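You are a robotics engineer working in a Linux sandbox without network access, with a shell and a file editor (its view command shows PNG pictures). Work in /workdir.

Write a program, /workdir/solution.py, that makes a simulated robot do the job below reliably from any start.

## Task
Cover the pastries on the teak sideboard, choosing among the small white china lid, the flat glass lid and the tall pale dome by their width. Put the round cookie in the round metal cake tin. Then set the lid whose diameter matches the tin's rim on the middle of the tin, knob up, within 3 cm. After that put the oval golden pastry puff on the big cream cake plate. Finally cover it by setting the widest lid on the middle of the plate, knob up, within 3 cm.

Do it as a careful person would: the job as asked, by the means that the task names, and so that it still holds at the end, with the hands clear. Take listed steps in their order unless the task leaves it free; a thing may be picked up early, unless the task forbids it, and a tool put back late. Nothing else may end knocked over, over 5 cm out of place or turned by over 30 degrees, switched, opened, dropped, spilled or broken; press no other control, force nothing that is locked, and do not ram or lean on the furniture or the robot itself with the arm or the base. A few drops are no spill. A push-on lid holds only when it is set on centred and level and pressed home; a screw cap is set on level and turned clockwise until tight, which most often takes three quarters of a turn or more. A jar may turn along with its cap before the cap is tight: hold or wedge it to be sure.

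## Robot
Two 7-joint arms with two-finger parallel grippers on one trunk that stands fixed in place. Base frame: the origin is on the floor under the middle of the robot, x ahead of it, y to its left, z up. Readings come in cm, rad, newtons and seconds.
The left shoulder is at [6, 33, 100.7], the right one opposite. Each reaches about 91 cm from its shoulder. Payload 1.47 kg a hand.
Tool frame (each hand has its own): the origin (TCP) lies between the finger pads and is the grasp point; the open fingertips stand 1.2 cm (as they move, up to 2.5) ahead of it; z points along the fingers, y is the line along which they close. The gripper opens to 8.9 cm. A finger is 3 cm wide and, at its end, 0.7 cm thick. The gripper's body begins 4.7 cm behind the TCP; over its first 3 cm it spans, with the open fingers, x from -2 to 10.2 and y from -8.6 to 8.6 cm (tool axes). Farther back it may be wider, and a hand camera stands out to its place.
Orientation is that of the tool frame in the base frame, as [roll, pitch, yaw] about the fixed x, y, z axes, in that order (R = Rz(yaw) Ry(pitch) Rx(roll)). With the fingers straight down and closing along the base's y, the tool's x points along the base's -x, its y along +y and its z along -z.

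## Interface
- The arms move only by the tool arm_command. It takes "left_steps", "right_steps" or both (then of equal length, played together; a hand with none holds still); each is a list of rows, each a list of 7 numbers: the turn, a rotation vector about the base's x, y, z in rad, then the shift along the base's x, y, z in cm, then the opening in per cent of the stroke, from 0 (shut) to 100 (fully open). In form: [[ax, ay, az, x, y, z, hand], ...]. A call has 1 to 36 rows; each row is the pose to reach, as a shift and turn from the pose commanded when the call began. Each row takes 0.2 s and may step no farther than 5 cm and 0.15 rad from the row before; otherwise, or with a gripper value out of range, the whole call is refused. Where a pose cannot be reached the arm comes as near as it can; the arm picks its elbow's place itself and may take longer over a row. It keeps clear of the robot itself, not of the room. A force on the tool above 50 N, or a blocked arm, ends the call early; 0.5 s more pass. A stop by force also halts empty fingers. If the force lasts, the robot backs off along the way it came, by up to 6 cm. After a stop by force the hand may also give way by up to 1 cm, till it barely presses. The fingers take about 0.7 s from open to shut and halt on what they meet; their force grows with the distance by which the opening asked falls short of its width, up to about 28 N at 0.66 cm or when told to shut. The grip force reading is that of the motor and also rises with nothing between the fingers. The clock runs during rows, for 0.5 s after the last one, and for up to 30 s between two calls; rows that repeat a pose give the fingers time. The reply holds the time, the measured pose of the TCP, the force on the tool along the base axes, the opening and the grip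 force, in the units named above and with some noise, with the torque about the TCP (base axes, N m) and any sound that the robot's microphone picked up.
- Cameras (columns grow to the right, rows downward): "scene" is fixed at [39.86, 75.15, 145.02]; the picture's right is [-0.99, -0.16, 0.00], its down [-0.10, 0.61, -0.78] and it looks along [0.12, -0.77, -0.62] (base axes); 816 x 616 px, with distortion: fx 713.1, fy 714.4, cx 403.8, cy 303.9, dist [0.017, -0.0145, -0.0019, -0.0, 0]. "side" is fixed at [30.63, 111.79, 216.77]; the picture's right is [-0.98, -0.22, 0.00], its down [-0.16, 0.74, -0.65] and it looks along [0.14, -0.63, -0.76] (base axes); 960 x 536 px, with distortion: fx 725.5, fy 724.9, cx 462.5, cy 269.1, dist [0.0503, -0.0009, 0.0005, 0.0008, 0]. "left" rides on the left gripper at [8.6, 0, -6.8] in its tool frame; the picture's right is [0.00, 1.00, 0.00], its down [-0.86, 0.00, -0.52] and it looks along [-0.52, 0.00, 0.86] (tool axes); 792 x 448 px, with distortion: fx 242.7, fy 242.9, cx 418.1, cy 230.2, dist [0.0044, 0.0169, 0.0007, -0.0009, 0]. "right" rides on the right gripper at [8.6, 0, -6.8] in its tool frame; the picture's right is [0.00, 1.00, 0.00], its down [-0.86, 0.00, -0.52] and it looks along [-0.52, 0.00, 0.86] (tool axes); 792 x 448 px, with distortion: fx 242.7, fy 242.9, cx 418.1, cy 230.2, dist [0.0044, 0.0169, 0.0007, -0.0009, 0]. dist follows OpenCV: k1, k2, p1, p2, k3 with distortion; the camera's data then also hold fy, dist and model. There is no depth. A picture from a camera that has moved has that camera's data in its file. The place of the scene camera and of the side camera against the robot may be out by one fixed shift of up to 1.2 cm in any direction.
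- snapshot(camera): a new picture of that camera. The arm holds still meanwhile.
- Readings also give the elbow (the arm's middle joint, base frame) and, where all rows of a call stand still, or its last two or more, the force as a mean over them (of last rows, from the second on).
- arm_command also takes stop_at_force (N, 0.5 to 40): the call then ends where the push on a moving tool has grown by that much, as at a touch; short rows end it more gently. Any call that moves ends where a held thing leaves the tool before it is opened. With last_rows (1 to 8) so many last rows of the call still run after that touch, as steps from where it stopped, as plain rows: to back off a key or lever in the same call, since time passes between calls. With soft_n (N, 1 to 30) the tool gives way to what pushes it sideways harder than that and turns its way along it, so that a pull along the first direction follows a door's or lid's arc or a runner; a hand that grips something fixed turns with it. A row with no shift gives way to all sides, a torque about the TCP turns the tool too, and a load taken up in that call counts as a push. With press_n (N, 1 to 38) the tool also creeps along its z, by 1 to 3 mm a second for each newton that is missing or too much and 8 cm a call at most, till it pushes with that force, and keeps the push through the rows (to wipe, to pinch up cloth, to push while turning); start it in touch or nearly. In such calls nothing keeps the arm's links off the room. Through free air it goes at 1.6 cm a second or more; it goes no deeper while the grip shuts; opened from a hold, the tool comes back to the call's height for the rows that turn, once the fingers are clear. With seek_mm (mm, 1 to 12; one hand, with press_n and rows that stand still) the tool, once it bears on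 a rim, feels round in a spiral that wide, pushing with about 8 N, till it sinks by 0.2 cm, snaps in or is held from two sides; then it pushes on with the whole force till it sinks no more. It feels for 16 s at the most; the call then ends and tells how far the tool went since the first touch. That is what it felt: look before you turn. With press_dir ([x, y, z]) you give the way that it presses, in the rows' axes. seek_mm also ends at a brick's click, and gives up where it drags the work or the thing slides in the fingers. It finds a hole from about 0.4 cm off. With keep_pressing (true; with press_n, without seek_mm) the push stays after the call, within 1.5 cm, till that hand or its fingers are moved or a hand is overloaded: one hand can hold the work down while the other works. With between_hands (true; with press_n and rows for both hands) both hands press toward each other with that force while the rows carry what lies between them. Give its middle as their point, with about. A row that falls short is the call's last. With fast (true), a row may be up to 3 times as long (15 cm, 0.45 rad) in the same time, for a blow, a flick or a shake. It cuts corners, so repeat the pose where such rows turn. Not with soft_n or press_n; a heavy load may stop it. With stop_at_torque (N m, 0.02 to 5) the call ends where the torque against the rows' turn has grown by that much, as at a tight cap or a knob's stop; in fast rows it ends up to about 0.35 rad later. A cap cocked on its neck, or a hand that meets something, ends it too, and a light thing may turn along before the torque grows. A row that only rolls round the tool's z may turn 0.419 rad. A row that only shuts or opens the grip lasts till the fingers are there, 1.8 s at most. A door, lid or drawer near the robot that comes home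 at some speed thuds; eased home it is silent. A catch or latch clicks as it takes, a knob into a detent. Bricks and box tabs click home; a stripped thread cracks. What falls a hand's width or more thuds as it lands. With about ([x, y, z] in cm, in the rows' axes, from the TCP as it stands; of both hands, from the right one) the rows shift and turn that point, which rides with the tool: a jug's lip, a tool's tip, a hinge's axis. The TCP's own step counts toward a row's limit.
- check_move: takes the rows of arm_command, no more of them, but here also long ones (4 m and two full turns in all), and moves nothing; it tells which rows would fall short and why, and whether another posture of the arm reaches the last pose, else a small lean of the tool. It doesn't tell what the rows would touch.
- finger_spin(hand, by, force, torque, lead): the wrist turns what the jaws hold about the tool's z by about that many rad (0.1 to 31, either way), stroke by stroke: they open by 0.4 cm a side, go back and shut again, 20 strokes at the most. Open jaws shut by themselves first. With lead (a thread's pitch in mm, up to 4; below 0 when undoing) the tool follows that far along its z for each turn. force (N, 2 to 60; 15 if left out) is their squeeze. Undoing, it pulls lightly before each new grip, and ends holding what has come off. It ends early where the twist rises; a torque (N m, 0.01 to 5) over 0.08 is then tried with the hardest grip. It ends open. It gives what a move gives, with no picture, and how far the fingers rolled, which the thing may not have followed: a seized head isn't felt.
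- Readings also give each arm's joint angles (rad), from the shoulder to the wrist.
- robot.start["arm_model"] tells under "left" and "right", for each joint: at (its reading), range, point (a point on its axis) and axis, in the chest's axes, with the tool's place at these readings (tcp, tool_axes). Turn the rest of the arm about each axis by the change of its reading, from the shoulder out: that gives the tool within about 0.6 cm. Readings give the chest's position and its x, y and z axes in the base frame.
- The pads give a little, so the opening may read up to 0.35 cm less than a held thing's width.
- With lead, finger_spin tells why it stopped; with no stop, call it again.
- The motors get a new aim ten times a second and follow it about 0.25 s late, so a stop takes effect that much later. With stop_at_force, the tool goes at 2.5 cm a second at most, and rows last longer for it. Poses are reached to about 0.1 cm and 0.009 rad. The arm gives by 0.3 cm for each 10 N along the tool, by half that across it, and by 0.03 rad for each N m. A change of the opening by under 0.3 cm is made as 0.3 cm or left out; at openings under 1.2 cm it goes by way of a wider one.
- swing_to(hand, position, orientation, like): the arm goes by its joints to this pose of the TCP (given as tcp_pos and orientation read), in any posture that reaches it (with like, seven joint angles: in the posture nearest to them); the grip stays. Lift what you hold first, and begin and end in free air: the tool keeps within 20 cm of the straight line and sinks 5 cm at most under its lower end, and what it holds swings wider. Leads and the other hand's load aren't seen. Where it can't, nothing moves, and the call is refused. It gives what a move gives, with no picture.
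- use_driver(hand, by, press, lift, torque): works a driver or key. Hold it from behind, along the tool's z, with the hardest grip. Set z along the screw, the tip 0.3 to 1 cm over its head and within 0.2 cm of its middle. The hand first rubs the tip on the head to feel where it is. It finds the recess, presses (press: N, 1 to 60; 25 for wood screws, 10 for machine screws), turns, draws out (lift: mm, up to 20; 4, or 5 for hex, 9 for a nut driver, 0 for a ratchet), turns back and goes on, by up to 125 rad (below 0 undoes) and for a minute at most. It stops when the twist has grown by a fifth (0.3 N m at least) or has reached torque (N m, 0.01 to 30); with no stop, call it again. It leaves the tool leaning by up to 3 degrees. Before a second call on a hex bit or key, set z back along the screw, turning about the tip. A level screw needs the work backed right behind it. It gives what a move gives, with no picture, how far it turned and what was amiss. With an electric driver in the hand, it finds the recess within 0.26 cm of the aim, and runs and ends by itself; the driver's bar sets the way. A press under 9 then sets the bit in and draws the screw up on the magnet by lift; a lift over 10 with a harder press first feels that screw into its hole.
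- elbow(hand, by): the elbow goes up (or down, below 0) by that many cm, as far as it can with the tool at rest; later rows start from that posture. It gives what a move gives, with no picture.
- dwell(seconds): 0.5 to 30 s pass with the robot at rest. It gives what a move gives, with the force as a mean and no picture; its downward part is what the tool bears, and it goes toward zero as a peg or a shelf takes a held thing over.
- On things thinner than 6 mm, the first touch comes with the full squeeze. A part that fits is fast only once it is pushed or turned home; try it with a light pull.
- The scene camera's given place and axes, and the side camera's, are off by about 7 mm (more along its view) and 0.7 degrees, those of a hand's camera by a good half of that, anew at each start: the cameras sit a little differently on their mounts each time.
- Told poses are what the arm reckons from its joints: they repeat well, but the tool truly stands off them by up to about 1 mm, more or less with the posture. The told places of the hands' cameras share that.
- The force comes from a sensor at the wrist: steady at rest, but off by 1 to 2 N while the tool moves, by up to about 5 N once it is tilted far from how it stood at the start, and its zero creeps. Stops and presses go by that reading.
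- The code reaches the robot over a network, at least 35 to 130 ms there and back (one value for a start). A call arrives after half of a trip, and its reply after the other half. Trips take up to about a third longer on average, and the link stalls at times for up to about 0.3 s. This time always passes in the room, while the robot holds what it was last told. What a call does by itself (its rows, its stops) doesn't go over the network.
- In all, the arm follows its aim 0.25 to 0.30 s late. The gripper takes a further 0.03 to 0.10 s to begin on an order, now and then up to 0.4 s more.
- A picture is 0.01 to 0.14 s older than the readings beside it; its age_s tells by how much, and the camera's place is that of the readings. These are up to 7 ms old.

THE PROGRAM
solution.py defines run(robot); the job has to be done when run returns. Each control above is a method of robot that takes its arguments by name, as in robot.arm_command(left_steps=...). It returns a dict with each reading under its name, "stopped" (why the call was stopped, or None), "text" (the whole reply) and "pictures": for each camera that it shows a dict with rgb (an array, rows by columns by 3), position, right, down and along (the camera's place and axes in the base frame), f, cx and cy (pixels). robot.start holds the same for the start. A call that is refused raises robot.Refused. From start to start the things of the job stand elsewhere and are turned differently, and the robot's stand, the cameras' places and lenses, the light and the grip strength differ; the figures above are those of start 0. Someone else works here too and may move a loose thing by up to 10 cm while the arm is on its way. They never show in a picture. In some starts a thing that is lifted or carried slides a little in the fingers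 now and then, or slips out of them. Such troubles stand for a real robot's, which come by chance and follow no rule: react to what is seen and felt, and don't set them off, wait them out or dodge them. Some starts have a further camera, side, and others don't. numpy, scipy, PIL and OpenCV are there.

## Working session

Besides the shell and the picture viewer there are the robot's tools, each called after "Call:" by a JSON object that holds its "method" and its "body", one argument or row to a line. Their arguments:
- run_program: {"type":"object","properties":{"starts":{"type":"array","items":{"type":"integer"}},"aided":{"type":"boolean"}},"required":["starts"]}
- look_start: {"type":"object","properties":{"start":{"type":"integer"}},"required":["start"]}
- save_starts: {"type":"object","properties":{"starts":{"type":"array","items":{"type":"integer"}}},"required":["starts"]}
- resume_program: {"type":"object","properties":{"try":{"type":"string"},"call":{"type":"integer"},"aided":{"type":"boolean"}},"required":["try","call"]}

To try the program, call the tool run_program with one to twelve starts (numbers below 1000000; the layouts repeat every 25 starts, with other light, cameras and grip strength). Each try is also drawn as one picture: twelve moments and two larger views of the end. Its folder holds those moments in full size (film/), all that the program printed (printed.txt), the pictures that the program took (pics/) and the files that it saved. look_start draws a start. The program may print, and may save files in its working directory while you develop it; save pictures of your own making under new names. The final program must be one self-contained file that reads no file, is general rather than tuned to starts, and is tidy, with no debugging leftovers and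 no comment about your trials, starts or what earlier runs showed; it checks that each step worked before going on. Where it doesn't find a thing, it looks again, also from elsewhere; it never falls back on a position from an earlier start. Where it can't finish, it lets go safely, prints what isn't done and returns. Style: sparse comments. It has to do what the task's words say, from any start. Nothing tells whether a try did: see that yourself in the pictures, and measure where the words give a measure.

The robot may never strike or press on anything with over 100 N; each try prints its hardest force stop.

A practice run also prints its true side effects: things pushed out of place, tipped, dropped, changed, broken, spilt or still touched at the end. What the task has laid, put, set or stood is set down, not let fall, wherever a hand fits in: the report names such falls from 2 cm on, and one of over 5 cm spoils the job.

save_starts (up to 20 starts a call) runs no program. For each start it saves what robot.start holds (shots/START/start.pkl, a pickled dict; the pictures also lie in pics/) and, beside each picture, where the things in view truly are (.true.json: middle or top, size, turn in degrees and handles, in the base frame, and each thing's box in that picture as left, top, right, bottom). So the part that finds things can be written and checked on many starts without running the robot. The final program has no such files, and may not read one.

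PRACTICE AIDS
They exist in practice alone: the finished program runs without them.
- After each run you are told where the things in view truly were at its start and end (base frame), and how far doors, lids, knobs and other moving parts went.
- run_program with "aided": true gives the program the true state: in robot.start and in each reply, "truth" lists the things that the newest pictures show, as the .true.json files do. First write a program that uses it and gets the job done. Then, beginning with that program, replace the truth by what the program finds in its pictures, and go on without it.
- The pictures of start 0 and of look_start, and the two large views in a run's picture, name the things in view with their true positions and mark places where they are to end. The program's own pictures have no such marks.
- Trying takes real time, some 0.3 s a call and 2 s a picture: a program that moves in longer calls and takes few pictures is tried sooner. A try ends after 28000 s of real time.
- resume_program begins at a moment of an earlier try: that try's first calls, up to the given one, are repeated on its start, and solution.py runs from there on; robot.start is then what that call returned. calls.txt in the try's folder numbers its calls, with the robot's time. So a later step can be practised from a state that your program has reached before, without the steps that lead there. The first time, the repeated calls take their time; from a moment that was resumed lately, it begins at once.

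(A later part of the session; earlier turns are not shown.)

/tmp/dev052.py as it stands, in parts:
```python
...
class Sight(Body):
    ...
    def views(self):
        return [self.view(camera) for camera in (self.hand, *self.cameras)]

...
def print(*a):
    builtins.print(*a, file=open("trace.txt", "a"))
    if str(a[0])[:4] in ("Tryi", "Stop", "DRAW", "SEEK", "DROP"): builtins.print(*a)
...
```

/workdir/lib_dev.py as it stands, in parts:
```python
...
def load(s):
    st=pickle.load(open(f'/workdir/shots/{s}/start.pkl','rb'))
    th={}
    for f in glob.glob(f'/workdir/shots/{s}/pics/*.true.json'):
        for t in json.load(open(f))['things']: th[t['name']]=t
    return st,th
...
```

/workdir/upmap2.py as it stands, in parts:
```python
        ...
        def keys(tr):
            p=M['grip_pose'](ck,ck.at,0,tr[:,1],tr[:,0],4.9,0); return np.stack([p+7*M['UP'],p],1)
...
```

```bash
cd /workdir && cat src/a_model.py; cat src/dev.py; cat src/aided_tail.py; ls src
```

```text
"""Cookie into the tin, the matching lid on the tin, puff onto the plate, the widest lid over it.

Lengths are in cm, in the base frame. A pose is [x, y, z, roll, tilt, heading]: heading is where the
camera's side of the hand faces, tilt swings the fingers from straight down toward that heading.
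"""
from dataclasses import dataclass

import cv2
import numpy as np
from scipy.ndimage import maximum_filter1d
from scipy.spatial.transform import Rotation

HANDS = ("left", "right")
STROKE = 8.88
JAW_STEP = 0.35     # the smallest that the jaws make well
TOP = 83.0
UP = np.array([0.0, 0, 1, 0, 0, 0])
CAMERA = np.array([8.6, 0, -6.8])     # in the tool's axes
HOPELESS = 150.0
SEEN = 0.35
SHARES = np.r_[0:9, 8] / 8     # of a carry's way; at its end the hand sinks straight down
MIDDLE = np.array([19, 35, TOP])
HOMES = {"left": np.array([27.0, 35, 113]), "right": np.array([27.0, -35, 113])}

# What the arms keep out of, as spans of depth behind the sideboard's front edge, of distance left of
# the oven's side, and of height.
FURNITURE = np.array([
    [36.9, 55, -60, 150, 87.3, 230],   # blind
    [1, 41, -55, 0.5, 83, 120],        # oven
    [-2, 3, -55, 6.7, 109, 119],       # its handle and the towel that hangs over it
    [-5, 2.5, -55, 2.7, 103, 119],
    [0.5, 33.5, -55, 2.2, 111, 120.5],
    [12, 33, 77, 90, 83, 95],          # drinking glasses
    [26, 33, 69.5, 77, 83, 95],
    [0, 45, 88, 150, 83, 145],         # covered appliance
])

# Edges to be matched in pictures: both ends, and the way out of the surface that ends there. Those of the
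# room are given as above; those of a finger in the tool's axes, from the middle of its pad's tip.
LANDMARKS = {
    "wood": [[1.5, 2, 83, 1.5, 40, 83, -1, 0, 0], [1.5, 45, 83, 1.5, 84, 83, -1, 0, 0],     # front edge
             [3.7, -60, 0, 3.3, 120, 0, -3, 0, 0], [4, -0.5, 83, 20, -0.5, 83, 0, -1, 0]],  # foot, foot of the oven
    "black": [[37.5, 0, 97, 37.3, 0, 110, 1, 0, 0]],                                        # back of the oven
    "pink": [[6, 0.3, 112.7, 31, 0.3, 112.3, 0, 0, -1]],                                    # towel
    "blue": [[12.4, 90.2, 83.2, 4.1, 95.1, 83.2, -0.6, -0.8, 0], [13.5, 90, 85, 15.2, 90, 103, 1, 0, 0]],  # cover
}
FINGER = [[-1.28, -0.04, -3.14, -1.28, -0.04, -0.54, 0, -1, 0], [-0.88, 0.04, -0.04, 1.22, 0.04, -0.04, 0, -1, 0],
          [1.42, 0.15, -0.02, 1.42, 0.55, -0.02, 0, 0, 1], [1.62, 0.7, -0.54, 1.62, 0.7, -1.74, 0, 1, 0]]


class Stuck(Exception):
    """A step cannot go on as it was planned."""


@dataclass(eq=False)
class Thing:
    name: str
    colour: str
    rings: tuple            # level circles that outline it: (shift along its length, radius, height)
    radius: float
    height: float           # without the knob
    knob: tuple = None      # radius, top
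    floor: float = None     # of a vessel
    pinch: tuple = None     # half length and half width of the part to hold, its height, lowest fingertip
    give: float = 0.0       # share of its width by which it yields to a firm hold
    oval: bool = False
    at: np.ndarray = None   # middle of its base
    yaw: float = 0.0
    lean: tuple = (0, 0)    # rotation vector about the middle of its base
    width: float = None     # as measured
    lost: bool = True       # its place is not to be trusted
    fell: bool = False      # it last left the fingers by slipping
    margin: float = 0.0     # least clearance on the way to it; it grows with each bump

    def solids(self):
        x, y, z = self.at
        hollow = 0 if self.floor is None else self.radius - (0.8 if self.height > 3 else 3)
        parts = [[x, y, z + self.height / 2, 0, 0, self.height / 2, self.radius, hollow]]
        if self.knob:
            parts.append([x, y, z + self.knob[1] / 2, 0, 0, self.knob[1] / 2, self.knob[0], 0])
        return parts

    def flat(self):
        """Whether it can be held only by fingertips that rest on the top."""
        return self.pinch[3] == 0

    def tumbled(self):
        """Whether it is a lid that may lie anyhow."""
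        return bool(self.fell and self.knob)

    def state(self):
        return np.array([*self.at, self.yaw, *self.lean, 1])

    def settle(self, state):
        self.at, self.yaw, self.lean, self.lost = state[:3], state[3], tuple(state[4:6]), False

    def seat(self, thing):
        """Where another thing's base lies once it is in or on the middle of this one."""
        return self.at + [0, 0, self.floor if self.floor and thing.radius < self.radius - 1.5 else self.height]

    def leeway(self):
        """How far off a vessel's middle it may be set on purpose."""
        return 1.2 if self.knob else 2.5

    def span(self, heading):
        """Width between fingers that close across this heading."""
        skew = heading - self.yaw
        return 2 * np.hypot(self.pinch[0] * np.sin(skew), self.pinch[1] * np.cos(skew))

    def opening(self, heading):
        return np.minimum(self.span(heading) + (2.4 if self.knob else 1.6), STROKE)


def known_things():
    puff = ((0, 2.08, 1.38), (1.2, 1.95, 1.38), (-1.2, 1.95, 1.38), (2.2, 1.48, 1.38), (-2.2, 1.48, 1.38),
            (1, 1.58, 2.1), (-1, 1.58, 2.1), (1, 1.58, 0.4), (-1, 1.58, 0.4))
    dome = ((0, 10.4, 0), (0, 10.22, 4), (0, 9.92, 8), (0, 8.45, 10.5))
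    return (
        Thing("cookie", "golden", ((0, 2.45, 0.22), (0, 2.03, 0.9)), 2.5, 0.9, pinch=(2.45, 2.45, 0.13, 0), give=0.01),
        Thing("puff", "golden", puff, 3.4, 2.5, pinch=(3.4, 1.9, 1.25, 0.2), give=0.085, oval=True),
        Thing("tin", "grey", ((0, 9.03, 5.9),), 9.0, 6, floor=0.3),
        Thing("plate", "pale", ((0, 13.9, 1.4),), 13.0, 1.8, floor=1.1),
        Thing("china lid", "pale", ((0, 4.15, 0.25),), 4.05, 1.5, knob=(0.9, 3), pinch=(0.9, 0.9, 2.5, 1.5)),
        Thing("glass lid", "grey", ((0, 9.3, 0.35),), 8.9, 0.6, knob=(1.75, 4.4), pinch=(1.75, 1.75, 3.85, 2.55)),
        Thing("dome", "pale", dome, 10.3, 10.6, knob=(1.2, 13.1), pinch=(1.2, 1.2, 12.4, 10.95)),
    )


def wrap(angle):
    return (angle + np.pi) % (2 * np.pi) - np.pi


def bundle(*parts):
    return np.stack(np.broadcast_arrays(*parts), -1).astype(float)


def tool_axes(pose):
    (cr, ct, ch), (sr, st, sh) = (np.moveaxis(f(pose[..., 3:]), -1, 0) for f in (np.cos, np.sin))
    x, y, z = bundle(ct * ch, ct * sh, st), bundle(sh, -ch, 0), bundle(st * ch, st * sh, -ct)
    cr, sr = cr[..., None], sr[..., None]
    return np.stack([x, cr * y + sr * z, cr * z - sr * y], -1)


def eye_of(pose):
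    return pose[..., :3] + tool_axes(pose) @ CAMERA


def fingertip(gap):
    """How far the fingertips stand ahead of the TCP."""
    return np.sqrt(5.5 ** 2 - (gap / 2 - 0.89) ** 2) - 3


def grip_pose(thing, base, roll, tilt, heading, span, shy):
    """Pose that holds a thing, `span` wide, with its base at `base`: in the middle of the slanted pads or, if shy, at their tips."""
    pose = bundle(0, 0, 0, roll, tilt, heading)
    x, y, z = np.moveaxis(tool_axes(pose), -1, 0)
    level, lowest = thing.pinch[2:]
    depth, slope = level - lowest, np.tan(np.abs(tilt) + 1e-6)
    half = np.minimum(depth / slope + depth * slope, 3 / np.cos(tilt)) / 2
    from_corner = half - depth * slope + shy * (half - 0.45)
    ahead = np.sign(tilt) * (1.5 * np.cos(tilt) - from_corner)
    rise = 1.5 * np.abs(x[..., 2]) + (span / 2 + 0.7) * np.abs(y[..., 2]) - depth
    tips, across = bundle(ahead * np.cos(heading), ahead * np.sin(heading), rise), bundle(np.sin(heading), -np.cos(heading), 0)
    tips -= across * ((tips * y).sum(-1) / (across * y).sum(-1))[..., None]
    pose[..., :3] = base + [0, 0, level] + tips - z * fingertip(np.asarray(span))[..., None]
    return pose


def tipping(lean):
    lean = np.asarray(lean, float)
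    return Rotation.from_rotvec(bundle(lean[..., 0], lean[..., 1], 0)).as_matrix()


def tipped(pose, about, lean):
    turn = tipping(lean)
    x, y, _ = np.moveaxis(turn @ tool_axes(pose), -1, 0)
    tilt, heading = np.arcsin(x[..., 2]), pose[..., 5] + wrap(np.arctan2(x[..., 1], x[..., 0]) - pose[..., 5])
    roll = np.arcsin(np.clip(-y[..., 2] / np.cos(tilt), -1, 1))
    return np.concatenate([about + (pose[..., :3] - about) @ turn.T, bundle(roll, tilt, heading)], -1)


def backed_off(pose, back, up):
    return pose + up * UP - back * np.concatenate([tool_axes(pose)[..., 2], 0 * pose[..., :3]], -1)


def between(keys, stride, turn):
    """Evenly spaced poses from each key pose [..., key, pose] to the next, without the first."""
    legs = []
    for a, b in zip(np.moveaxis(keys, -2, 0), np.moveaxis(keys, -2, 0)[1:]):
        shift, swing = np.linalg.norm((b - a)[..., :3], axis=-1), np.linalg.norm((b - a)[..., 3:], axis=-1)
        count = max(1, int(np.ceil(max(shift.max() / stride, swing.max() / turn))))
        legs += [a + (b - a) * step / count for step in range(1, count + 1)]
    return np.stack(legs, -2)


def search(cost, low, high, usual=np.nan, size=128, rounds=4):
    """Minimise a batched cost over a box, sampling first near the usual values and then round the best trials."""
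    rng = np.random.default_rng(0)
    low, high = np.array(low, float), np.array(high, float)
    trials = rng.uniform(low, high, (2 * size, len(low)))
    trials += np.nan_to_num(usual - trials) * np.linspace(1, 0, 2 * size)[:, None] ** 0.5
    for shrink in 7 * 1.7 ** np.arange(rounds):
        costs = cost(trials)
        best = trials[np.argsort(costs)[:size // 8]]
        noise = rng.normal(size=(size, len(low))) * (high - low) / shrink * (rng.random((size, len(low))) < 0.6)
        parents = (len(best) * rng.random(size) ** 2).astype(int)
        trials = np.r_[best[:4], np.clip(best[parents] + noise, low, high)]
    return best[0], costs.min()


def peaks(trials, costs, count, apart):
    """The best trials that lie well apart from each other."""
    found = []
    while len(found) < count and np.isfinite(costs).any():
        found.append(trials[costs.argmin()])
        costs = np.where(np.linalg.norm((trials - found[-1])[:, :len(apart)] / apart, axis=1) < 1, np.inf, costs)
    return found


class Room:
    """The sideboard's frame. Solids are [x, y, z, half depth, half length, half height, radius, hollow]."""

    def __init__(self, x, y, heading):
        self.corner, self.heading = np.array([x, y, 0.0]), heading
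        self.turn = Rotation.from_euler("z", heading).as_matrix()
        middle, half = (FURNITURE[:, 1::2] + FURNITURE[:, ::2]) / 2, (FURNITURE[:, 1::2] - FURNITURE[:, ::2]) / 2
        self.furniture = np.c_[self.to_base(middle), half, np.zeros((len(half), 2))]

    def to_base(self, points):
        return np.asarray(points, float) @ self.turn.T + self.corner

    def from_base(self, points):
        return (points - self.corner) @ self.turn

    def gaps(self, points, solids):
        """Level and upright distances of the points from each solid in turn."""
        u, v, w = np.moveaxis(self.from_base(points), -1, 0).astype(np.float32, order="C")
        for x, y, z, depth, length, height, radius, hollow in np.c_[self.from_base(solids[:, :3]), solids[:, 3:]].tolist():
            if radius:
                away = np.sqrt((u - x) ** 2 + (v - y) ** 2)
                level = np.maximum(away - radius, hollow - away) if hollow else away - radius
            else:
                level = outside(np.abs(u - x) - depth, np.abs(v - y) - length)
            yield level, np.abs(w - z) - height


def outside(a, b):
    return np.sqrt(np.maximum(a, 0) ** 2 + np.maximum(b, 0) ** 2) + np.minimum(np.maximum(a, b), 0)


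class Arm:
    """Kinematics of one arm, for batches of joint angles, and its bulk as spheres."""

    def __init__(self, start, hand):
        model, chest = start["arm_model"][hand], np.array(start["chest axes"]).T
        self.side = 1 if hand == "left" else -1
        self.rest, self.limits = np.array(model["at"]), np.array(model["range"]) + [0.08, -0.08]
        self.limits[3] = 0.38, 2.6     # the elbow, from stretched to as far folded as it is driven
        self.points = np.array(model["point"]) @ chest.T + start["chest position"]
        self.axes = np.array(model["axis"]) @ chest.T
        self.axes /= np.linalg.norm(self.axes, axis=1, keepdims=True)
        self.tcp = chest @ model["tcp"] + start["chest position"]
        self.tool = Rotation.from_matrix(chest @ np.array(model["tool_axes"]).T).as_matrix()
        self.reach = sum(np.linalg.norm(np.diff(self.points[[0, 3, 5]], axis=0), axis=1))
        self.skews = np.array([np.cross(np.eye(3), axis) for axis in self.axes])

    def forward(self, joints):
        """TCP, tool axes, and a point and the axis of each joint."""
        angle = (joints - self.rest)[..., None, None]
        turns = np.eye(3) + np.sin(angle) * self.skews + (1 - np.cos(angle)) * (self.skews @ self.skews)
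        for j in range(1, 7):
            turns[:, j] = turns[:, j - 1] @ turns[:, j]
        links = np.einsum("njab,jb->nja", turns, np.diff(np.r_[self.points, [self.tcp]], axis=0))
        ends = self.points[0] + np.cumsum(links, 1)
        return ends[:, 6], turns[:, 6] @ self.tool, ends - links, np.einsum("njab,jb->nja", turns, self.axes)

    def follow(self, joints, poses):
        """Track paths [path, step, pose] by least joint motion, as the arm does; gives frames and misses."""
        joints = np.tile(joints, (len(poses), 1))
        frame, frames, misses = self.forward(joints), [], []
        for place, aim in zip(poses[..., :3].swapaxes(0, 1), tool_axes(poses).swapaxes(0, 1)):
            for tries in range(5):
                twist = aim @ frame[1].swapaxes(1, 2)
                error = np.c_[place - frame[0], 12.5 * (twist - twist.swapaxes(1, 2))[:, [2, 0, 1], [1, 2, 0]]]
                miss = np.linalg.norm(error, axis=1)
                busy = (miss > 0.05) & (miss < (np.inf if tries < 2 else 3))
                if tries == 4 or not busy.any():
                    break
                tcp, _, points, axes = (part[busy] for part in frame)
                jacobian = np.concatenate([np.cross(axes, tcp[:, None] - points), 25 * axes], 2)
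                normal = jacobian.swapaxes(1, 2) @ jacobian + (0.5 + 3 * miss[busy, None, None]) * np.eye(6)
                change = (jacobian @ np.linalg.solve(normal, error[busy, :, None]))[..., 0]
                change /= np.maximum(1, np.abs(change).max(1, keepdims=True) / 0.4)
                joints[busy] = np.clip(joints[busy] + change, *self.limits.T)
                for part, new in zip(frame, self.forward(joints[busy])):
                    part[busy] = new
            frames.append([part.copy() for part in frame])
            misses.append(miss)
        return [np.stack(part, 1) for part in zip(*frames)], np.stack(misses, 1)

    def spheres(self, frame, gap):
        """Middles [..., sphere, xyz] and radii of spheres that cover the fingers, hand and links."""
        tcp, tool, points, axes = frame
        half, tip = np.asarray(gap, float) / 2, fingertip(gap)
        hand = [(x, side * y, z, r) for side in (-1, 1) for x, y, z, r in (
            (1.05, half + 0.3, tip - 0.25, 0.6), (-1.05, half + 0.3, tip - 0.25, 0.6),
            (0.6, half + 0.5, tip - 2.3, 0.9), (-0.6, half + 0.5, tip - 2.3, 0.9), (0, half + 0.9, tip - 4, 1.4),
            (0, half + 2.5, tip - 6.1, 1.7), (0, half / 2 + 3, tip / 2 - 7.5, 1.6), (0, 3, -7.8, 2.6),
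            (0, 2, -10.5, 3.7), (-4.6, 1.2, -10.5, 1.9))]
        hand += [(8.9, 0, -7.5, 2), (6, 0, -9.3, 1.2), (-3.6, 0, -13, 2.8)]
        hand += [(0, 0, -back, 4.3) for back in (14, 18, 22, 26)]
        local = np.stack([bundle(x, y, z + 0 * half) for x, y, z, _ in hand], -2)
        elbow, fore, wrist = points[..., 3, :], points[..., 4, :], points[..., 5, :]
        along = axes[..., 4, :] * np.sign(((elbow - fore) * axes[..., 4, :]).sum(-1, keepdims=True))
        bulge = 7 * self.side * axes[..., 5, :]
        links = [(wrist + share * bulge, 4.7) for share in (-0.4, 0.3, 1)]
        links += [(fore + back * along + share * bulge, 4.7) for back, share in
                  ((5, 0.95), (10, 0.6), (14, 0.25), (18, 0), (23, 0), (28, 0))]
        links += [(elbow + shift * axes[..., 3, :], 6) for shift in (-6, 0, 6)]
        links += [(points[..., 0, :] * (1 - share) + points[..., 2, :] * share, 6) for share in (0, 0.35, 0.7)]
        middles = np.concatenate([tcp[..., None, :] + local @ tool.swapaxes(-1, -2),
                                  np.stack([middle for middle, _ in links], -2)], -2)
        return middles, np.array([part[-1] for part in hand + links])


# ---- development only ----
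import pickle, time, builtins
np.set_printoptions(precision=2, suppress=True, linewidth=200)
ARM_MODEL = {'left': {'at': [0.8676, -0.30264, -0.21555, 1.80868, -0.06336, 1.62909, -2.48378], 'range': [[-3.05433, 3.05433], [-2.02458, 2.05949], [-3.05433, 3.05433], [-0.05236, 3.15905], [-3.05433, 3.05433], [-1.65806, 3.10669], [-3.05433, 3.05433]], 'point': [[6.0, 33.0, 0.0], [6.0, 33.0, 0.0], [0.35, 39.66, 27.97], [4.38, 36.65, 29.5], [31.38, 16.41, 39.21], [31.38, 16.41, 39.21], [37.39, 11.76, 29.5]], 'axis': [[0.0, 0.0, -1.0], [0.7628, 0.6466, 0.0], [0.1927, -0.2273, -0.9546], [0.6132, 0.7874, -0.0637], [-0.7899, 0.6104, -0.058], [0.6115, 0.7913, -0.0005], [0.0005, 0.0003, 1.0]], 'slides': [False, False, False, False, False, False, False], 'tcp': [37.38, 11.76, 14.52], 'tool_axes': [[-1.0, 0.0001, 0.0005], [0.0001, 1.0, -0.0003], [-0.0005, -0.0003, -1.0]]}, 'right': {'at': [0.98489, -0.48014, -0.33982, 2.03331, -0.15446, 1.56486, -2.45987], 'range': [[-3.05433, 3.05433], [-2.02458, 2.05949], [-3.05433, 3.05433], [-0.05236, 3.15905], [-3.05433, 3.05433], [-1.65806, 3.10669], [-3.05433, 3.05433]], 'point': [[6.0, -33.0, 0.0], [6.0, -33.0, 0.0], [-1.48, -44.28, 25.99], [2.4, -41.59, 28.27], [29.78, -20.9, 35.73], [29.78, -20.9, 35.73], [35.68, -16.11, 26.03]], 'axis': [[0.0, 0.0, 1.0], [-0.8332, 0.553, 0.0], [-0.2554, -0.3849, 0.8869], [-0.6221, 0.7677, 0.154], [0.7764, 0.6303, -0.0059], [-0.6303, 0.7764, 0.0002], [-0.0001, 0.0002, -1.0]], 'slides': [False, False, False, False, False, False, False], 'tcp': [35.68, -16.11, 11.05], 'tool_axes': [[-1.0, -0.0002, 0.0001], [-0.0002, 1.0, 0.0002], [-0.0001, 0.0002, -1.0]]}}
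TRUE = {"cookie": "cashew cookie", "puff": "curry puff", "tin": "round cake tin", "plate": "cake plate", "glass lid": "glass pot lid", "dome": "cake dome", "china lid": "china mug lid"}
TRUTH, LOG = {}, []
def print(*a):
    builtins.print(*a, file=open("trace.txt", "a"))
    if str(a[0])[:4] in ("Tryi", "Stop", "DRAW", "SEEK", "DROP"): builtins.print(*a)
class Spy:
    def __init__(self, robot):
        self.robot, self.start, self.Refused, self.n = robot, dict(robot.start), robot.Refused, 0
        if "arm_model" not in self.start:
            self.start.update(arm_model=ARM_MODEL, pictures={})
            for c in ("scene", "left", "right"): self.start["pictures"][c] = self.snapshot(camera=c)["pictures"][c]
        if NO_SIDE: self.start["pictures"] = {c: p for c, p in self.start["pictures"].items() if c != "side"}
        self.note(robot.start)
    def note(self, reply):
        for t in reply.get("truth") or []: TRUTH[t["name"]] = t
        return reply
    def snapshot(self, **k):
        self.n += 1
        return self.note(self.robot.snapshot(**k))
    def arm_command(self, **k):
        self.n += 1
        return self.robot.arm_command(**k)
def wrap_(cls, name):
    def deco(f):
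        old = getattr(cls, name)
        setattr(cls, name, lambda self, *a, **k: f(old, self, *a, **k))
    return deco
@wrap_(Body, "send")
def _(old, self, hand, rows, **g):
    stopped = old(self, hand, rows, **g); r, p = self.reading, self.pose(hand)
    print(f"#{self.robot.n} {r['time']:.1f} {hand[0]} n{len(rows)} {p[:3]} {np.degrees(p[3:]).round()} F{r[hand + '_force']} gap {r[hand + '_finger_gap']} {r[hand + '_finger_force']}N {(stopped or '')[8:110]} {r.get('heard') or ''}")
    return stopped
@wrap_(Sight, "view")
def _(old, self, camera, picture=None):
    start = picture is not None
    picture = picture or self.robot.snapshot(camera=camera)["pictures"][camera]
    LOG.append(dict(cam=camera, n=self.robot.n, start=start, pic={k: v for k, v in picture.items() if k != "rgb"}, held=self.held and self.held.thing.name, truth=dict(TRUTH), errors=dict(self.errors), room=self.room and (*self.room.corner[:2], self.room.heading),
                    known={t.name: (t.at is not None and t.state(), t.lost) for t in self.things}, reading={k: v for k, v in self.reading.items() if k not in ("pictures", "truth", "arm_model")}))
    pickle.dump(LOG, open("views.pkl", "wb"))
    return old(self, camera, picture)
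@wrap_(Sight, "fit")
def _(old, self, thing, views, measure=False):
    t0 = time.process_time(); s, c, b = old(self, thing, views, measure); t = TRUTH.get(TRUE[thing.name])
    print(f"   FIT {thing.name} v{len(views)} #{self.robot.n} {c:.2f} (was {b:.2f}) {s[:3]} yaw {np.degrees(s[3]):.0f} lean {np.degrees(s[4:6]).round()} moved {thing.at is not None and np.linalg.norm(s[:3] - thing.at):.1f}",
          f"err {np.linalg.norm((s[:3] + tipping(s[4:6]) @ [0, 0, t['size'][2] / 2]) - t['centre']):.1f} tilt {t['tilt']}" if t else "", f"cpu {time.process_time() - t0:.1f}")
    return s, c, b
@wrap_(Sight, "seek")
def _(old, self, thing, measure=False):
    print("SEEK", thing.name); return old(self, thing, measure)
@wrap_(Job, "draw_out")
def _(old, self, thing, goal):
    print("DRAW", thing.name, thing.at, goal); return old(self, thing, goal)
@wrap_(Sight, "survey")
def _(old, self):
    old(self); print("ROOM", self.room.corner, np.degrees(self.room.heading).round(1), self.errors, self.trust, [t.width and round(t.width, 1) for t in self.things])
_run = run
def run(robot):
    _run(Spy(robot))
NO_SIDE = False


_plan = Job.plan_grip
def plan_grip(self, hand, thing, goal, path, size):
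    t0 = time.process_time(); g, v = _plan(self, hand, thing, goal, path, size)
    print(f"PLAN {thing.name} {hand} cost {v:.1f} hd {np.degrees(g.heading):.0f} tilt {np.degrees(g.tilt):.0f} roll {np.degrees(g.roll):.0f} swing {np.degrees(g.swing):.0f} shy {g.shy:.1f} short {g.short:.1f} aside {g.aside[:2]} span {g.span:.1f} skew {np.degrees(wrap(2 * (g.heading - thing.yaw)) / 2):.0f} V {np.array([p[0][:2] for p in path[1:3]]).ravel().round(1)} H {self.arch(thing, thing.at + path[-1][0], goal).round()} cpu {time.process_time() - t0:.2f}")
    if v > 40:
        keys = np.stack([self.pose(hand), g.hover(), g.pose(thing.at), *g.drawn_out(), *self.way_over(g, g.drawn_out()[-1], thing.at + path[-1][0], goal)])[None]
        arm = self.arms[hand]; skip = between(keys[:, :2], 9, .5).shape[1] - 1; P = between(keys, 9, .5)
        fr, miss = arm.follow(self.joints(hand), P); mid, rad = arm.spheres([f[:, skip:] for f in fr], np.reshape(thing.opening(g.heading), (1, 1))); out = []
        for i, gp in enumerate(self.room.gaps(mid, self.solids(thing))):
            c = (outside(*gp) - rad)[0]; k = np.unravel_index(c.argmin(), c.shape)
            if c.min() < 1.5: out.append(f"s{i}:{c.min():.1f}@{k[0]}/b{k[1]}")
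        print("PLAN    binds", *out, "miss", miss[0, skip:].max().round(2), "@", miss[0, skip:].argmax(), "of", P.shape[1] - skip)
    return g, v
Job.plan_grip = plan_grip

_choose = Job.choose_grip
def choose_grip(self, thing, goal):
    g, v = _choose(self, thing, goal); print(f"CHOSE {thing.name} {g.hand[0]}{v:.0f}" + "!" * bool(g.shaky())); return g, v
Job.choose_grip = choose_grip
a_model.py
aided.py
aided_tail.py
b_view.py
c_motion.py
c_sight.py
d_job.py
dev.py
exp1.py
exp2.py
exp3.py
exp4.py
exp5.py
exp6.py
exp7.py
exp8.py
inject.py
noside.py
```

```bash
cd /workdir && cat src/b_view.py; ls runs/085_start6120 runs/085_start6120/pics runs/085_start6120/film
```

```text
def ramp(value, low, high):
    return np.clip((value - low) / (high - low), 0, 1)


def white_balance(picture):
    """Gains that take a camera's colour cast off the room's plain surfaces, leaving the warm light."""
    pixels = np.array(picture["rgb"][::4, ::4], float).reshape(-1, 3)
    level = pixels.max(1)
    plain = pixels[(level > 70) & (level < 235) & (pixels.min(1) > 0.62 * level)]
    return np.float32([1.02, 1, 0.93] / np.median(plain / plain[:, 1:2], axis=0) if len(plain) > 500 else [1, 1, 1])


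def surfaces(colour):
    """How much each pixel looks like each kind of surface, from 0 to 1."""
    red, green, blue = cv2.split(colour)
    level = np.maximum(np.maximum(red, green), blue) + 8
    reddish, yellowish = (red - green) / level, (green - blue) / level
    plain = ramp(np.abs(reddish + yellowish), 0.46, 0.32) * ramp(np.abs(reddish), 0.22, 0.12)
    return {"golden": ramp(yellowish - reddish, -0.08, 0) * ramp(reddish + yellowish, 0.38, 0.48) * ramp(green, 12, 26),
            "wood": ramp(reddish, 0.14, 0.26) * ramp(yellowish - reddish, 0.1, 0) * ramp(yellowish, 0, 0.1),
            "pink": ramp(reddish, 0.35, 0.55) * ramp(yellowish, -0.05, -0.15) * ramp(red, 40, 70),
            "blue": ramp(reddish + yellowish, -0.25, -0.4) * ramp(reddish, -0.05, -0.15) * ramp(blue, 30, 50),
            "black": ramp(level, 90, 50),
            "pale": plain * ramp(green, 70, 130),
            "grey": plain * ramp(green, 18, 36) * (1 - 0.7 * ramp(green, 140, 190))}


def across(edges, spread, count):
    """Points [probe, offset, xyz] on both sides of straight edges."""
    start, end, way_out = np.reshape(edges, (-1, 3, 1, 1, 3)).swapaxes(0, 1)
    offsets = spread * np.array([[-1], [-2.5], [1], [2.5]])
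    return (start + np.linspace(0, 1, count)[:, None, None] * (end - start) + offsets * way_out).reshape(-1, 4, 3)


def outline(rings, states, eye, offsets, count):
    """Points [state, probe, offset, xyz] across the silhouette of a thing. A state is place, yaw, lean and scale."""
    turn = tipping(states[:, 4:6]) @ Rotation.from_euler("z", states[:, 3:4]).as_matrix()
    x, y, z = np.einsum("nab,na->bn", turn, eye - states[:, :3])[..., None, None]
    angles = np.arange(count)[:, None] * 2 * np.pi / count
    cos, sin, rings = np.cos(angles), np.sin(angles), np.array(rings, float)
    slope = ((rings[:, 0] - x) * cos - y * sin + rings[:, 1]) / np.maximum(z - rings[:, 2], 0.5)
    shift, radius, height = np.moveaxis(rings[slope.argmax(-1)], -1, 0)[..., None]
    radius = radius * states[:, 6, None, None] + offsets
    local = bundle(shift + radius * cos, radius * sin, height).reshape(len(states), -1, 3)
    return (states[:, None, :3] + local @ turn.swapaxes(1, 2)).reshape(*radius.shape, 3)


class View:
    """One picture, freed of its distortion. What cannot be seen in it is NaN, and counts neither for nor against a match."""

    def __init__(self, picture, gains):
        lens = np.array([[picture["f"], 0, picture["cx"]], [0, picture.get("fy", picture["f"]), picture["cy"]], [0, 0, 1]])
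        rgb, dist = np.array(picture["rgb"], np.float32) * gains, np.array(picture.get("dist", np.zeros(5)), float)
        straight = cv2.initUndistortRectifyMap(lens, dist, None, lens, rgb.shape[1::-1], cv2.CV_32FC1)
        colour = cv2.remap(cv2.GaussianBlur(rgb, (0, 0), 0.7), *straight, cv2.INTER_LINEAR, borderValue=(np.nan,) * 3)
        self.eye, self.focal = np.array(picture["position"], float), picture["f"]
        self.matrix = lens @ [picture[axis] for axis in ("right", "down", "along")]
        self.kinds, self.shades = surfaces(colour), colour[..., ::2] + 10

    def blank(self, middles, radii):
        height, width = self.shades.shape[:2]
        rows, columns = np.mgrid[2:height:4, 2:width:4]
        rays = (bundle(columns, rows, 1) @ np.linalg.inv(self.matrix).T).astype(np.float32)
        rays /= np.linalg.norm(rays, axis=-1, keepdims=True)
        middles = (middles - self.eye).astype(np.float32)
        tangents = (middles ** 2).sum(1) - radii ** 2
        blocked = (rays @ middles[tangents > 4].T > np.sqrt(tangents[tangents > 4])).any(-1)
        self.shades[cv2.resize(blocked.astype(np.uint8), (width, height), interpolation=cv2.INTER_NEAREST) > 0] = np.nan

    def pixels(self, points):
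        image = (points - self.eye) @ self.matrix.T
        return np.clip(image[..., :2] / np.maximum(image[..., 2:], 0.1), -9999, 9999).astype(np.float32)

    def layer(self, kind, rivals=()):
        """What is needed to match one kind of surface, without the things that could be mistaken for it."""
        layer = np.dstack([self.shades, self.kinds[kind], self.kinds["wood"] * (1 - self.kinds[kind])])
        for thing in rivals:
            rim = self.pixels(outline(thing.rings, thing.state()[None], self.eye, np.array([0.4]), 24)[0, :, 0])
            cv2.fillConvexPoly(layer, cv2.convexHull(rim.astype(np.int32)), (np.nan,) * 4)
        return layer

    def probe(self, layer, points):
        """For points [trial, probe, offset] across edges: the contrast, the kind and wood inside, and the kind outside."""
        pixels = self.pixels(points.reshape(len(points), -1, 3))
        values = cv2.remap(layer, pixels, None, cv2.INTER_LINEAR, borderValue=(np.nan,) * 4)
        inner, outer = np.moveaxis(values.reshape(*points.shape[:2], 2, -1, 4), (2, 4), (0, 1))
        level = np.maximum(inner[:2], outer[:2])
        step = np.abs(inner[:2] - outer[:2]) / np.maximum(level[..., :1], level[..., -1:])
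        return step.max(0), inner[2], inner[3], outer[2]

    def match(self, layer, points):
        """From 1 where the kind of surface ends at these edges, to below 0 where bare wood shows instead."""
        contrast, own, wood, _ = self.probe(layer, points)
        return np.nan_to_num(ramp(contrast, 0.1, 0.6) * own - 0.7 * wood).mean((1, 2))

    def likeness(self, layer, thing, states, slack=0):
        """How well the thing is seen in each state; with a slack of some cm the match is rough and quick."""
        pixel = np.linalg.norm(states[:, :3].mean(0) - self.eye) / self.focal

        def points(rings, count):
            spread = np.array([slack]) if slack else max(1.5 * pixel, 0.085 + 0.015 * rings[0][1]) * np.array([1, 2.5])
            return outline(rings, states, self.eye, np.r_[-spread, spread], count // 3 if slack else count)

        rim = self.match(layer, points(thing.rings, 48))
        if not thing.knob:
            return rim
        contrast, own, _, around = self.probe(layer, points([(0, thing.knob[0], thing.pinch[2])], 24))
        if thing.colour == "grey":      # the knob on the glass is dark; the others show only faintly
            return 0.6 * rim + 0.4 * np.nan_to_num(ramp(contrast, 0.1, 0.6) * around - own).mean((1, 2))
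        return 0.85 * rim + 0.4 * np.nan_to_num(ramp(contrast, 0.02, 0.1) * own * around).mean((1, 2))
runs/085_start6120:
calls.txt
film
film.png
pics
printed.txt
solution.py
trace.txt
views.pkl

runs/085_start6120/film:
00_0s.png
01_7s.png
02_14s.png
03_24s.png
04_29s.png
05_35s.png
06_43s.png
07_49s.png
08_55s.png
09_60s.png
10_68s.png
11_71s.png

runs/085_start6120/pics:
050_left.json
050_left.png
```

View /workdir/runs/085_start6120/pics/050_left.png

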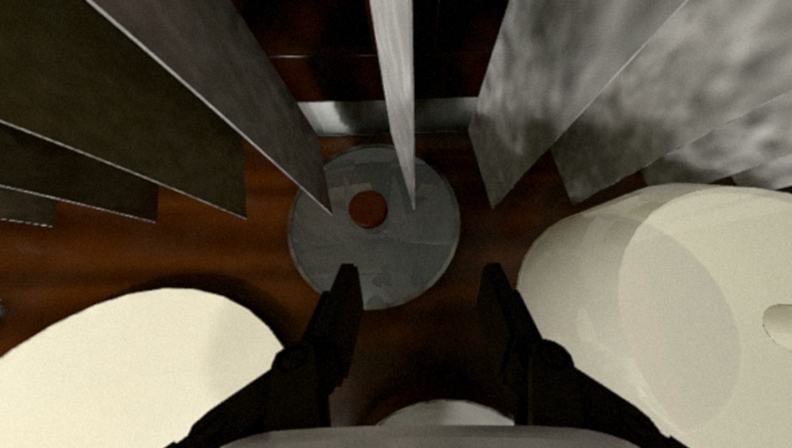

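```bash
cd /workdir && python - <<'E'
import pickle, numpy as np
L=pickle.load(open('runs/085_start6120/views.pkl','rb'))
for l in L: print(l['cam'], l['n'], l['start'], l['room'])
print(L[0]['reading'].keys())
E
ls runs | tail -20; ls runs/083_start6120; cat runs/083_start6120/printed.txt; cat src/inject.py; cat src/exp5.py | head -60; cat fq.sh; cat dg.sh tr.sh around.sh
```

```text
left 0 True None
dict_keys(['stopped', 'text', 'time', 'left_tcp_pos', 'left_orientation', 'left_force', 'left_ft_torque', 'left_finger_gap', 'left_finger_force', 'left_joint angles', 'left_elbow', 'right_tcp_pos', 'right_orientation', 'right_force', 'right_ft_torque', 'right_finger_gap', 'right_finger_force', 'right_joint angles', 'right_elbow', 'chest position', 'chest axes', 'taken'])
076_start5044
076_start5046
077_start5035
078_start5035
079_start5035
080_start5035
081_start5035
082_start5035
083_start6101
083_start6103
083_start6106
083_start6108
083_start6110
083_start6112
083_start6115
083_start6117
083_start6120
083_start6122
084_start6110
085_start6120
calls.txt
film
film.png
pics
printed.txt
solution.py
Trying again: the glass lid is out of reach
Trying again: the glass lid is out of reach
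Trying again: the glass lid is out of reach
Trying again: the glass lid is out of reach
Trying again: the glass lid is out of reach
Trying again: the glass lid is out of reach
Trying again: the glass lid is out of reach
Trying again: the glass lid is out of reach
Trying again: the glass lid is out of reach
Trying again: the glass lid is out of reach
Stopped: the glass lid could not be brought to the tin. Not done: matching lid on the tin; puff onto the plate; widest lid on the plate.


# development only: let each thing go once on its way, to practise the recovery
DROP = {}
_send = Body.send
def send(self, hand, rows, **guard):
    grip = self.held
    if not DROP:
        rng = np.random.default_rng(int(abs(self.robot.start["left_tcp_pos"][0]) * 1000) + SALT)
        DROP.update({n: rng.uniform(*r) for n, r in {"cookie": (6, 24), "glass lid": (15, 52), "puff": (15, 68), "dome": (14, 62)}.items()})
        DROP.update(zip(list(DROP), PLACES.get(self.robot.start['left_tcp_pos'][0], [])))
    if grip and self.holds(grip) and DROP[grip.thing.name] < 999 and not guard:
        gone = np.cumsum(np.linalg.norm(np.diff(rows[:, 3:], axis=0, prepend=np.zeros((1, 3))), axis=1))
        if gone[-1] > DROP[grip.thing.name]:
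            k = int(np.argmax(gone > DROP[grip.thing.name])); DROP[grip.thing.name] = 9999
            rows = np.r_[rows, [rows[-1]] * 3][:k + 3]; op = np.full(len(rows), self.asked[hand] / STROKE * 100); op[k:] = min(100, (self.gap(hand) + 0.9) / STROKE * 100)
            self.reading = self.robot.arm_command(**{hand + "_steps": np.c_[rows, op].tolist()})
            print("DROP", grip.thing.name, self.held_at(grip)); _send(self, hand, np.zeros((1, 6)))
            return "the held thing left the tool"
        DROP[grip.thing.name] -= gone[-1]
    return _send(self, hand, rows, **guard)
Body.send = send
SALT = 0
PLACES = {37.38: [9999, 9999, 40.0, 36.0], 37.65: [9999, 9999, 68.0, 62.0], 36.12: [12.0, 30.0, 22.0, 28.0], 38.24: [9999, 9999, 55.0, 48.0]}


# development only: set the glass lid deep against the blind first
_survey = Job.survey
def survey(self):
    _survey(self)
    lid = self.things[5]
    k = int(abs(self.robot.start["left_tcp_pos"][0]) * 100) % 3
    for u in (35.0, [36.0, 36.3, 36.2][k]):
        goal = self.room.to_base([u, [31.7, 35.5, 38][k], TOP])
        grip, cost = self.choose_grip(lid, lid.at + [0, 0, 0.01])
        grip.shy = 0.6 if u == 35 else 1.0
        if self.approach(grip):
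            self.lift(grip, [lid.at + [0, 0, 1.5], goal + [0, 0, 1.0]])
            self.lower(grip, grip.pose(goal)[2]); self.release()
        self.find(lid, self.views()); print("DRAWN", self.room.from_base(lid.at), TRUTH[TRUE[lid.name]]["centre"])
Job.survey = survey
NO_SIDE = True
#!/bin/bash
export OMP_NUM_THREADS=1 OPENBLAS_NUM_THREADS=1
cd /workdir; python fake.py -q "$@" $(seq 0 12) > /tmp/f1.txt 2>&1 & python fake.py -q "$@" $(seq 13 24) > /tmp/f2.txt 2>&1; wait; cat /tmp/f1.txt /tmp/f2.txt | paste - - | sed 's/  */ /g; s/\t//; s/glass lid/gl/g; s/cookie/ck/g; s/[(),'"'"']/ /g; s/  */ /g'
#!/bin/bash
# digest: choices, bumps, stops
for r in "$@"; do echo "== $r"; awk '/^PLAN [a-z]/{p[$0]=1; last[$2 substr($3,1,1) substr($4,1,1)]=$0} /^CHOSE/{printf "%s ", $2 ($2=="glass"?$4:$3); next} /^Try|^Stop|^DRAW|^SEEK/{printf "\n   %s\n", substr($0,1,60); next}
/^#/{ g=$0; sub(/.*gap /,"",g); split(g,a," "); f=a[2]+0; s=$0; sub(/ F\[.*/,"",s); gsub(/  */," ",s);
 if ($0 ~ /left the|blocked|fell|above/) printf "\n   %s gap %s %s LEFT", s, a[1], a[2];
 else if ($0 ~ /changed by/ && f<1 && $4!="n" && a[1]>4.5 && a[1]<6.2) printf "\n   %s BUMP\n", s;
 else if (f>1.5 && pf<=1.5) printf "\n   %s gap %s %s\n", s, a[1], a[2]; pf=f }' runs/$r/trace.txt | grep -v '^ *$'; done
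#!/bin/bash
# short digest of a trace
for r in "$@"; do echo "== $r"; awk '/^CHOSE/ || /^DROP/ || /^Try/ || /^Stop/ || /^DRAW/ || /^SEEK/ {print substr($0,1,130)} /FIT/ { m=0; for(i=1;i<=NF;i++){ if($i=="moved") m=$(i+1); } c=0; for(i=1;i<=NF;i++) if($i=="(was") c=$(i-1); if (m>1.5 && c>0.33 && $0 !~ /#0 /) print substr($0,1,150) } /^#/ { if (($0 ~ /gap/) && ($0 ~ / n1 /) ) { g=$0; sub(/.*gap /,"",g); split(g,a," "); f=a[2]+0; if (f>1.5) print $1, "close", a[1], a[2] } if ($0 ~ /left the|blocked|fell|above 50|exceed/) print substr($0,1,170) }' runs/$r/trace.txt; done
#!/bin/bash
# lines round each retry
grep -E '^#|^Try|CHOSE|^PLAN    |^Stop' runs/$1/trace.txt | sed 's/the force on the tool changed.*/TOUCH/; s/the commanded.*//' | cut -c1-150 | grep -B${2:-7} -A${3:-2} -E '^Try|^Stop'
```

Call:
{"method": "run_program", "body": {
  "starts": [6120],
  "aided": true
}}

```text
start 6120: the program ran to its end; ended at 162 s after 122 calls; force stops 0; side effects: none; picture: runs/086_start6120/film.png
truly, at the start (base frame, cm): cashew cookie middle [51.8, -18.4, 83.4], turned -115.0 degrees; round cake tin middle [54.0, -5.0, 86.0], turned -90.0 degrees; glass pot lid middle [74.0, -4.0, 85.2], turned -90.0 degrees; curry puff middle [46.9, -28.5, 84.3], turned -136.0 degrees; cake plate middle [58.0, 20.0, 83.9], turned -90.0 degrees; cake dome middle [67.7, -24.0, 89.5], turned -90.0 degrees; china mug lid middle [47.0, 37.0, 84.5], turned -90.0 degrees; drinking glass middle [56.0, 45.0, 88.8], turned -90.0 degrees
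truly, at the end (base frame, cm): cashew cookie middle [54.1, -4.6, 83.7], turned -118.0 degrees; round cake tin middle [54.0, -5.0, 86.0], turned -90.0 degrees; glass pot lid middle [54.0, -4.6, 91.2], turned -91.0 degrees; cake plate middle [58.0, 20.0, 83.9], turned -90.0 degrees; cake dome middle [58.1, 20.0, 90.5], turned -90.0 degrees; big black oven door middle [43.0, -62.3, 103.1], turned to 0.0 degrees (shut 0.0, open 88.0); pink towel middle [51.4, -66.0, 117.3], its own corners [[40.9, -33.8, 103.7], [42.1, -100.9, 104.9], [72.2, -98.2, 113.3], [72.1, -34.3, 113.0]], 69% lying open; back blind slat middle [82.0, 4.9, 145.5], turned to 0.0 degrees (shut -2.0, open 70.0); back blind slat middle [82.0, -2.8, 145.5], turned to 0.0 degrees (shut -2.0, open 70.0)
truly, parts that move: big black oven door turns from 0 (shut) to 88 (open) degrees: 0 at the start, 0 to 0 on the way, 0 at the end; back blind slat turns from -2 (shut) to 70 (open) degrees: 0 at the start, 0 to 0 on the way, 0 at the end; back blind slat turns from -2 (shut) to 70 (open) degrees: 0 at the start, 0 to 0 on the way, 0 at the end; teak sideboard eighth door turns from 0 (shut) to 100 (open) degrees: 0 at the start, 0 to 0 on the way, 0 at the end; back blind slat turns from -2 (shut) to 70 (open) degrees: 0 at the start, 0 to 0 on the way, 0 at the end; back blind slat turns from -2 (shut) to 70 (open) degrees: 0 at the start, 0 to 0 on the way, 0 at the end
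```

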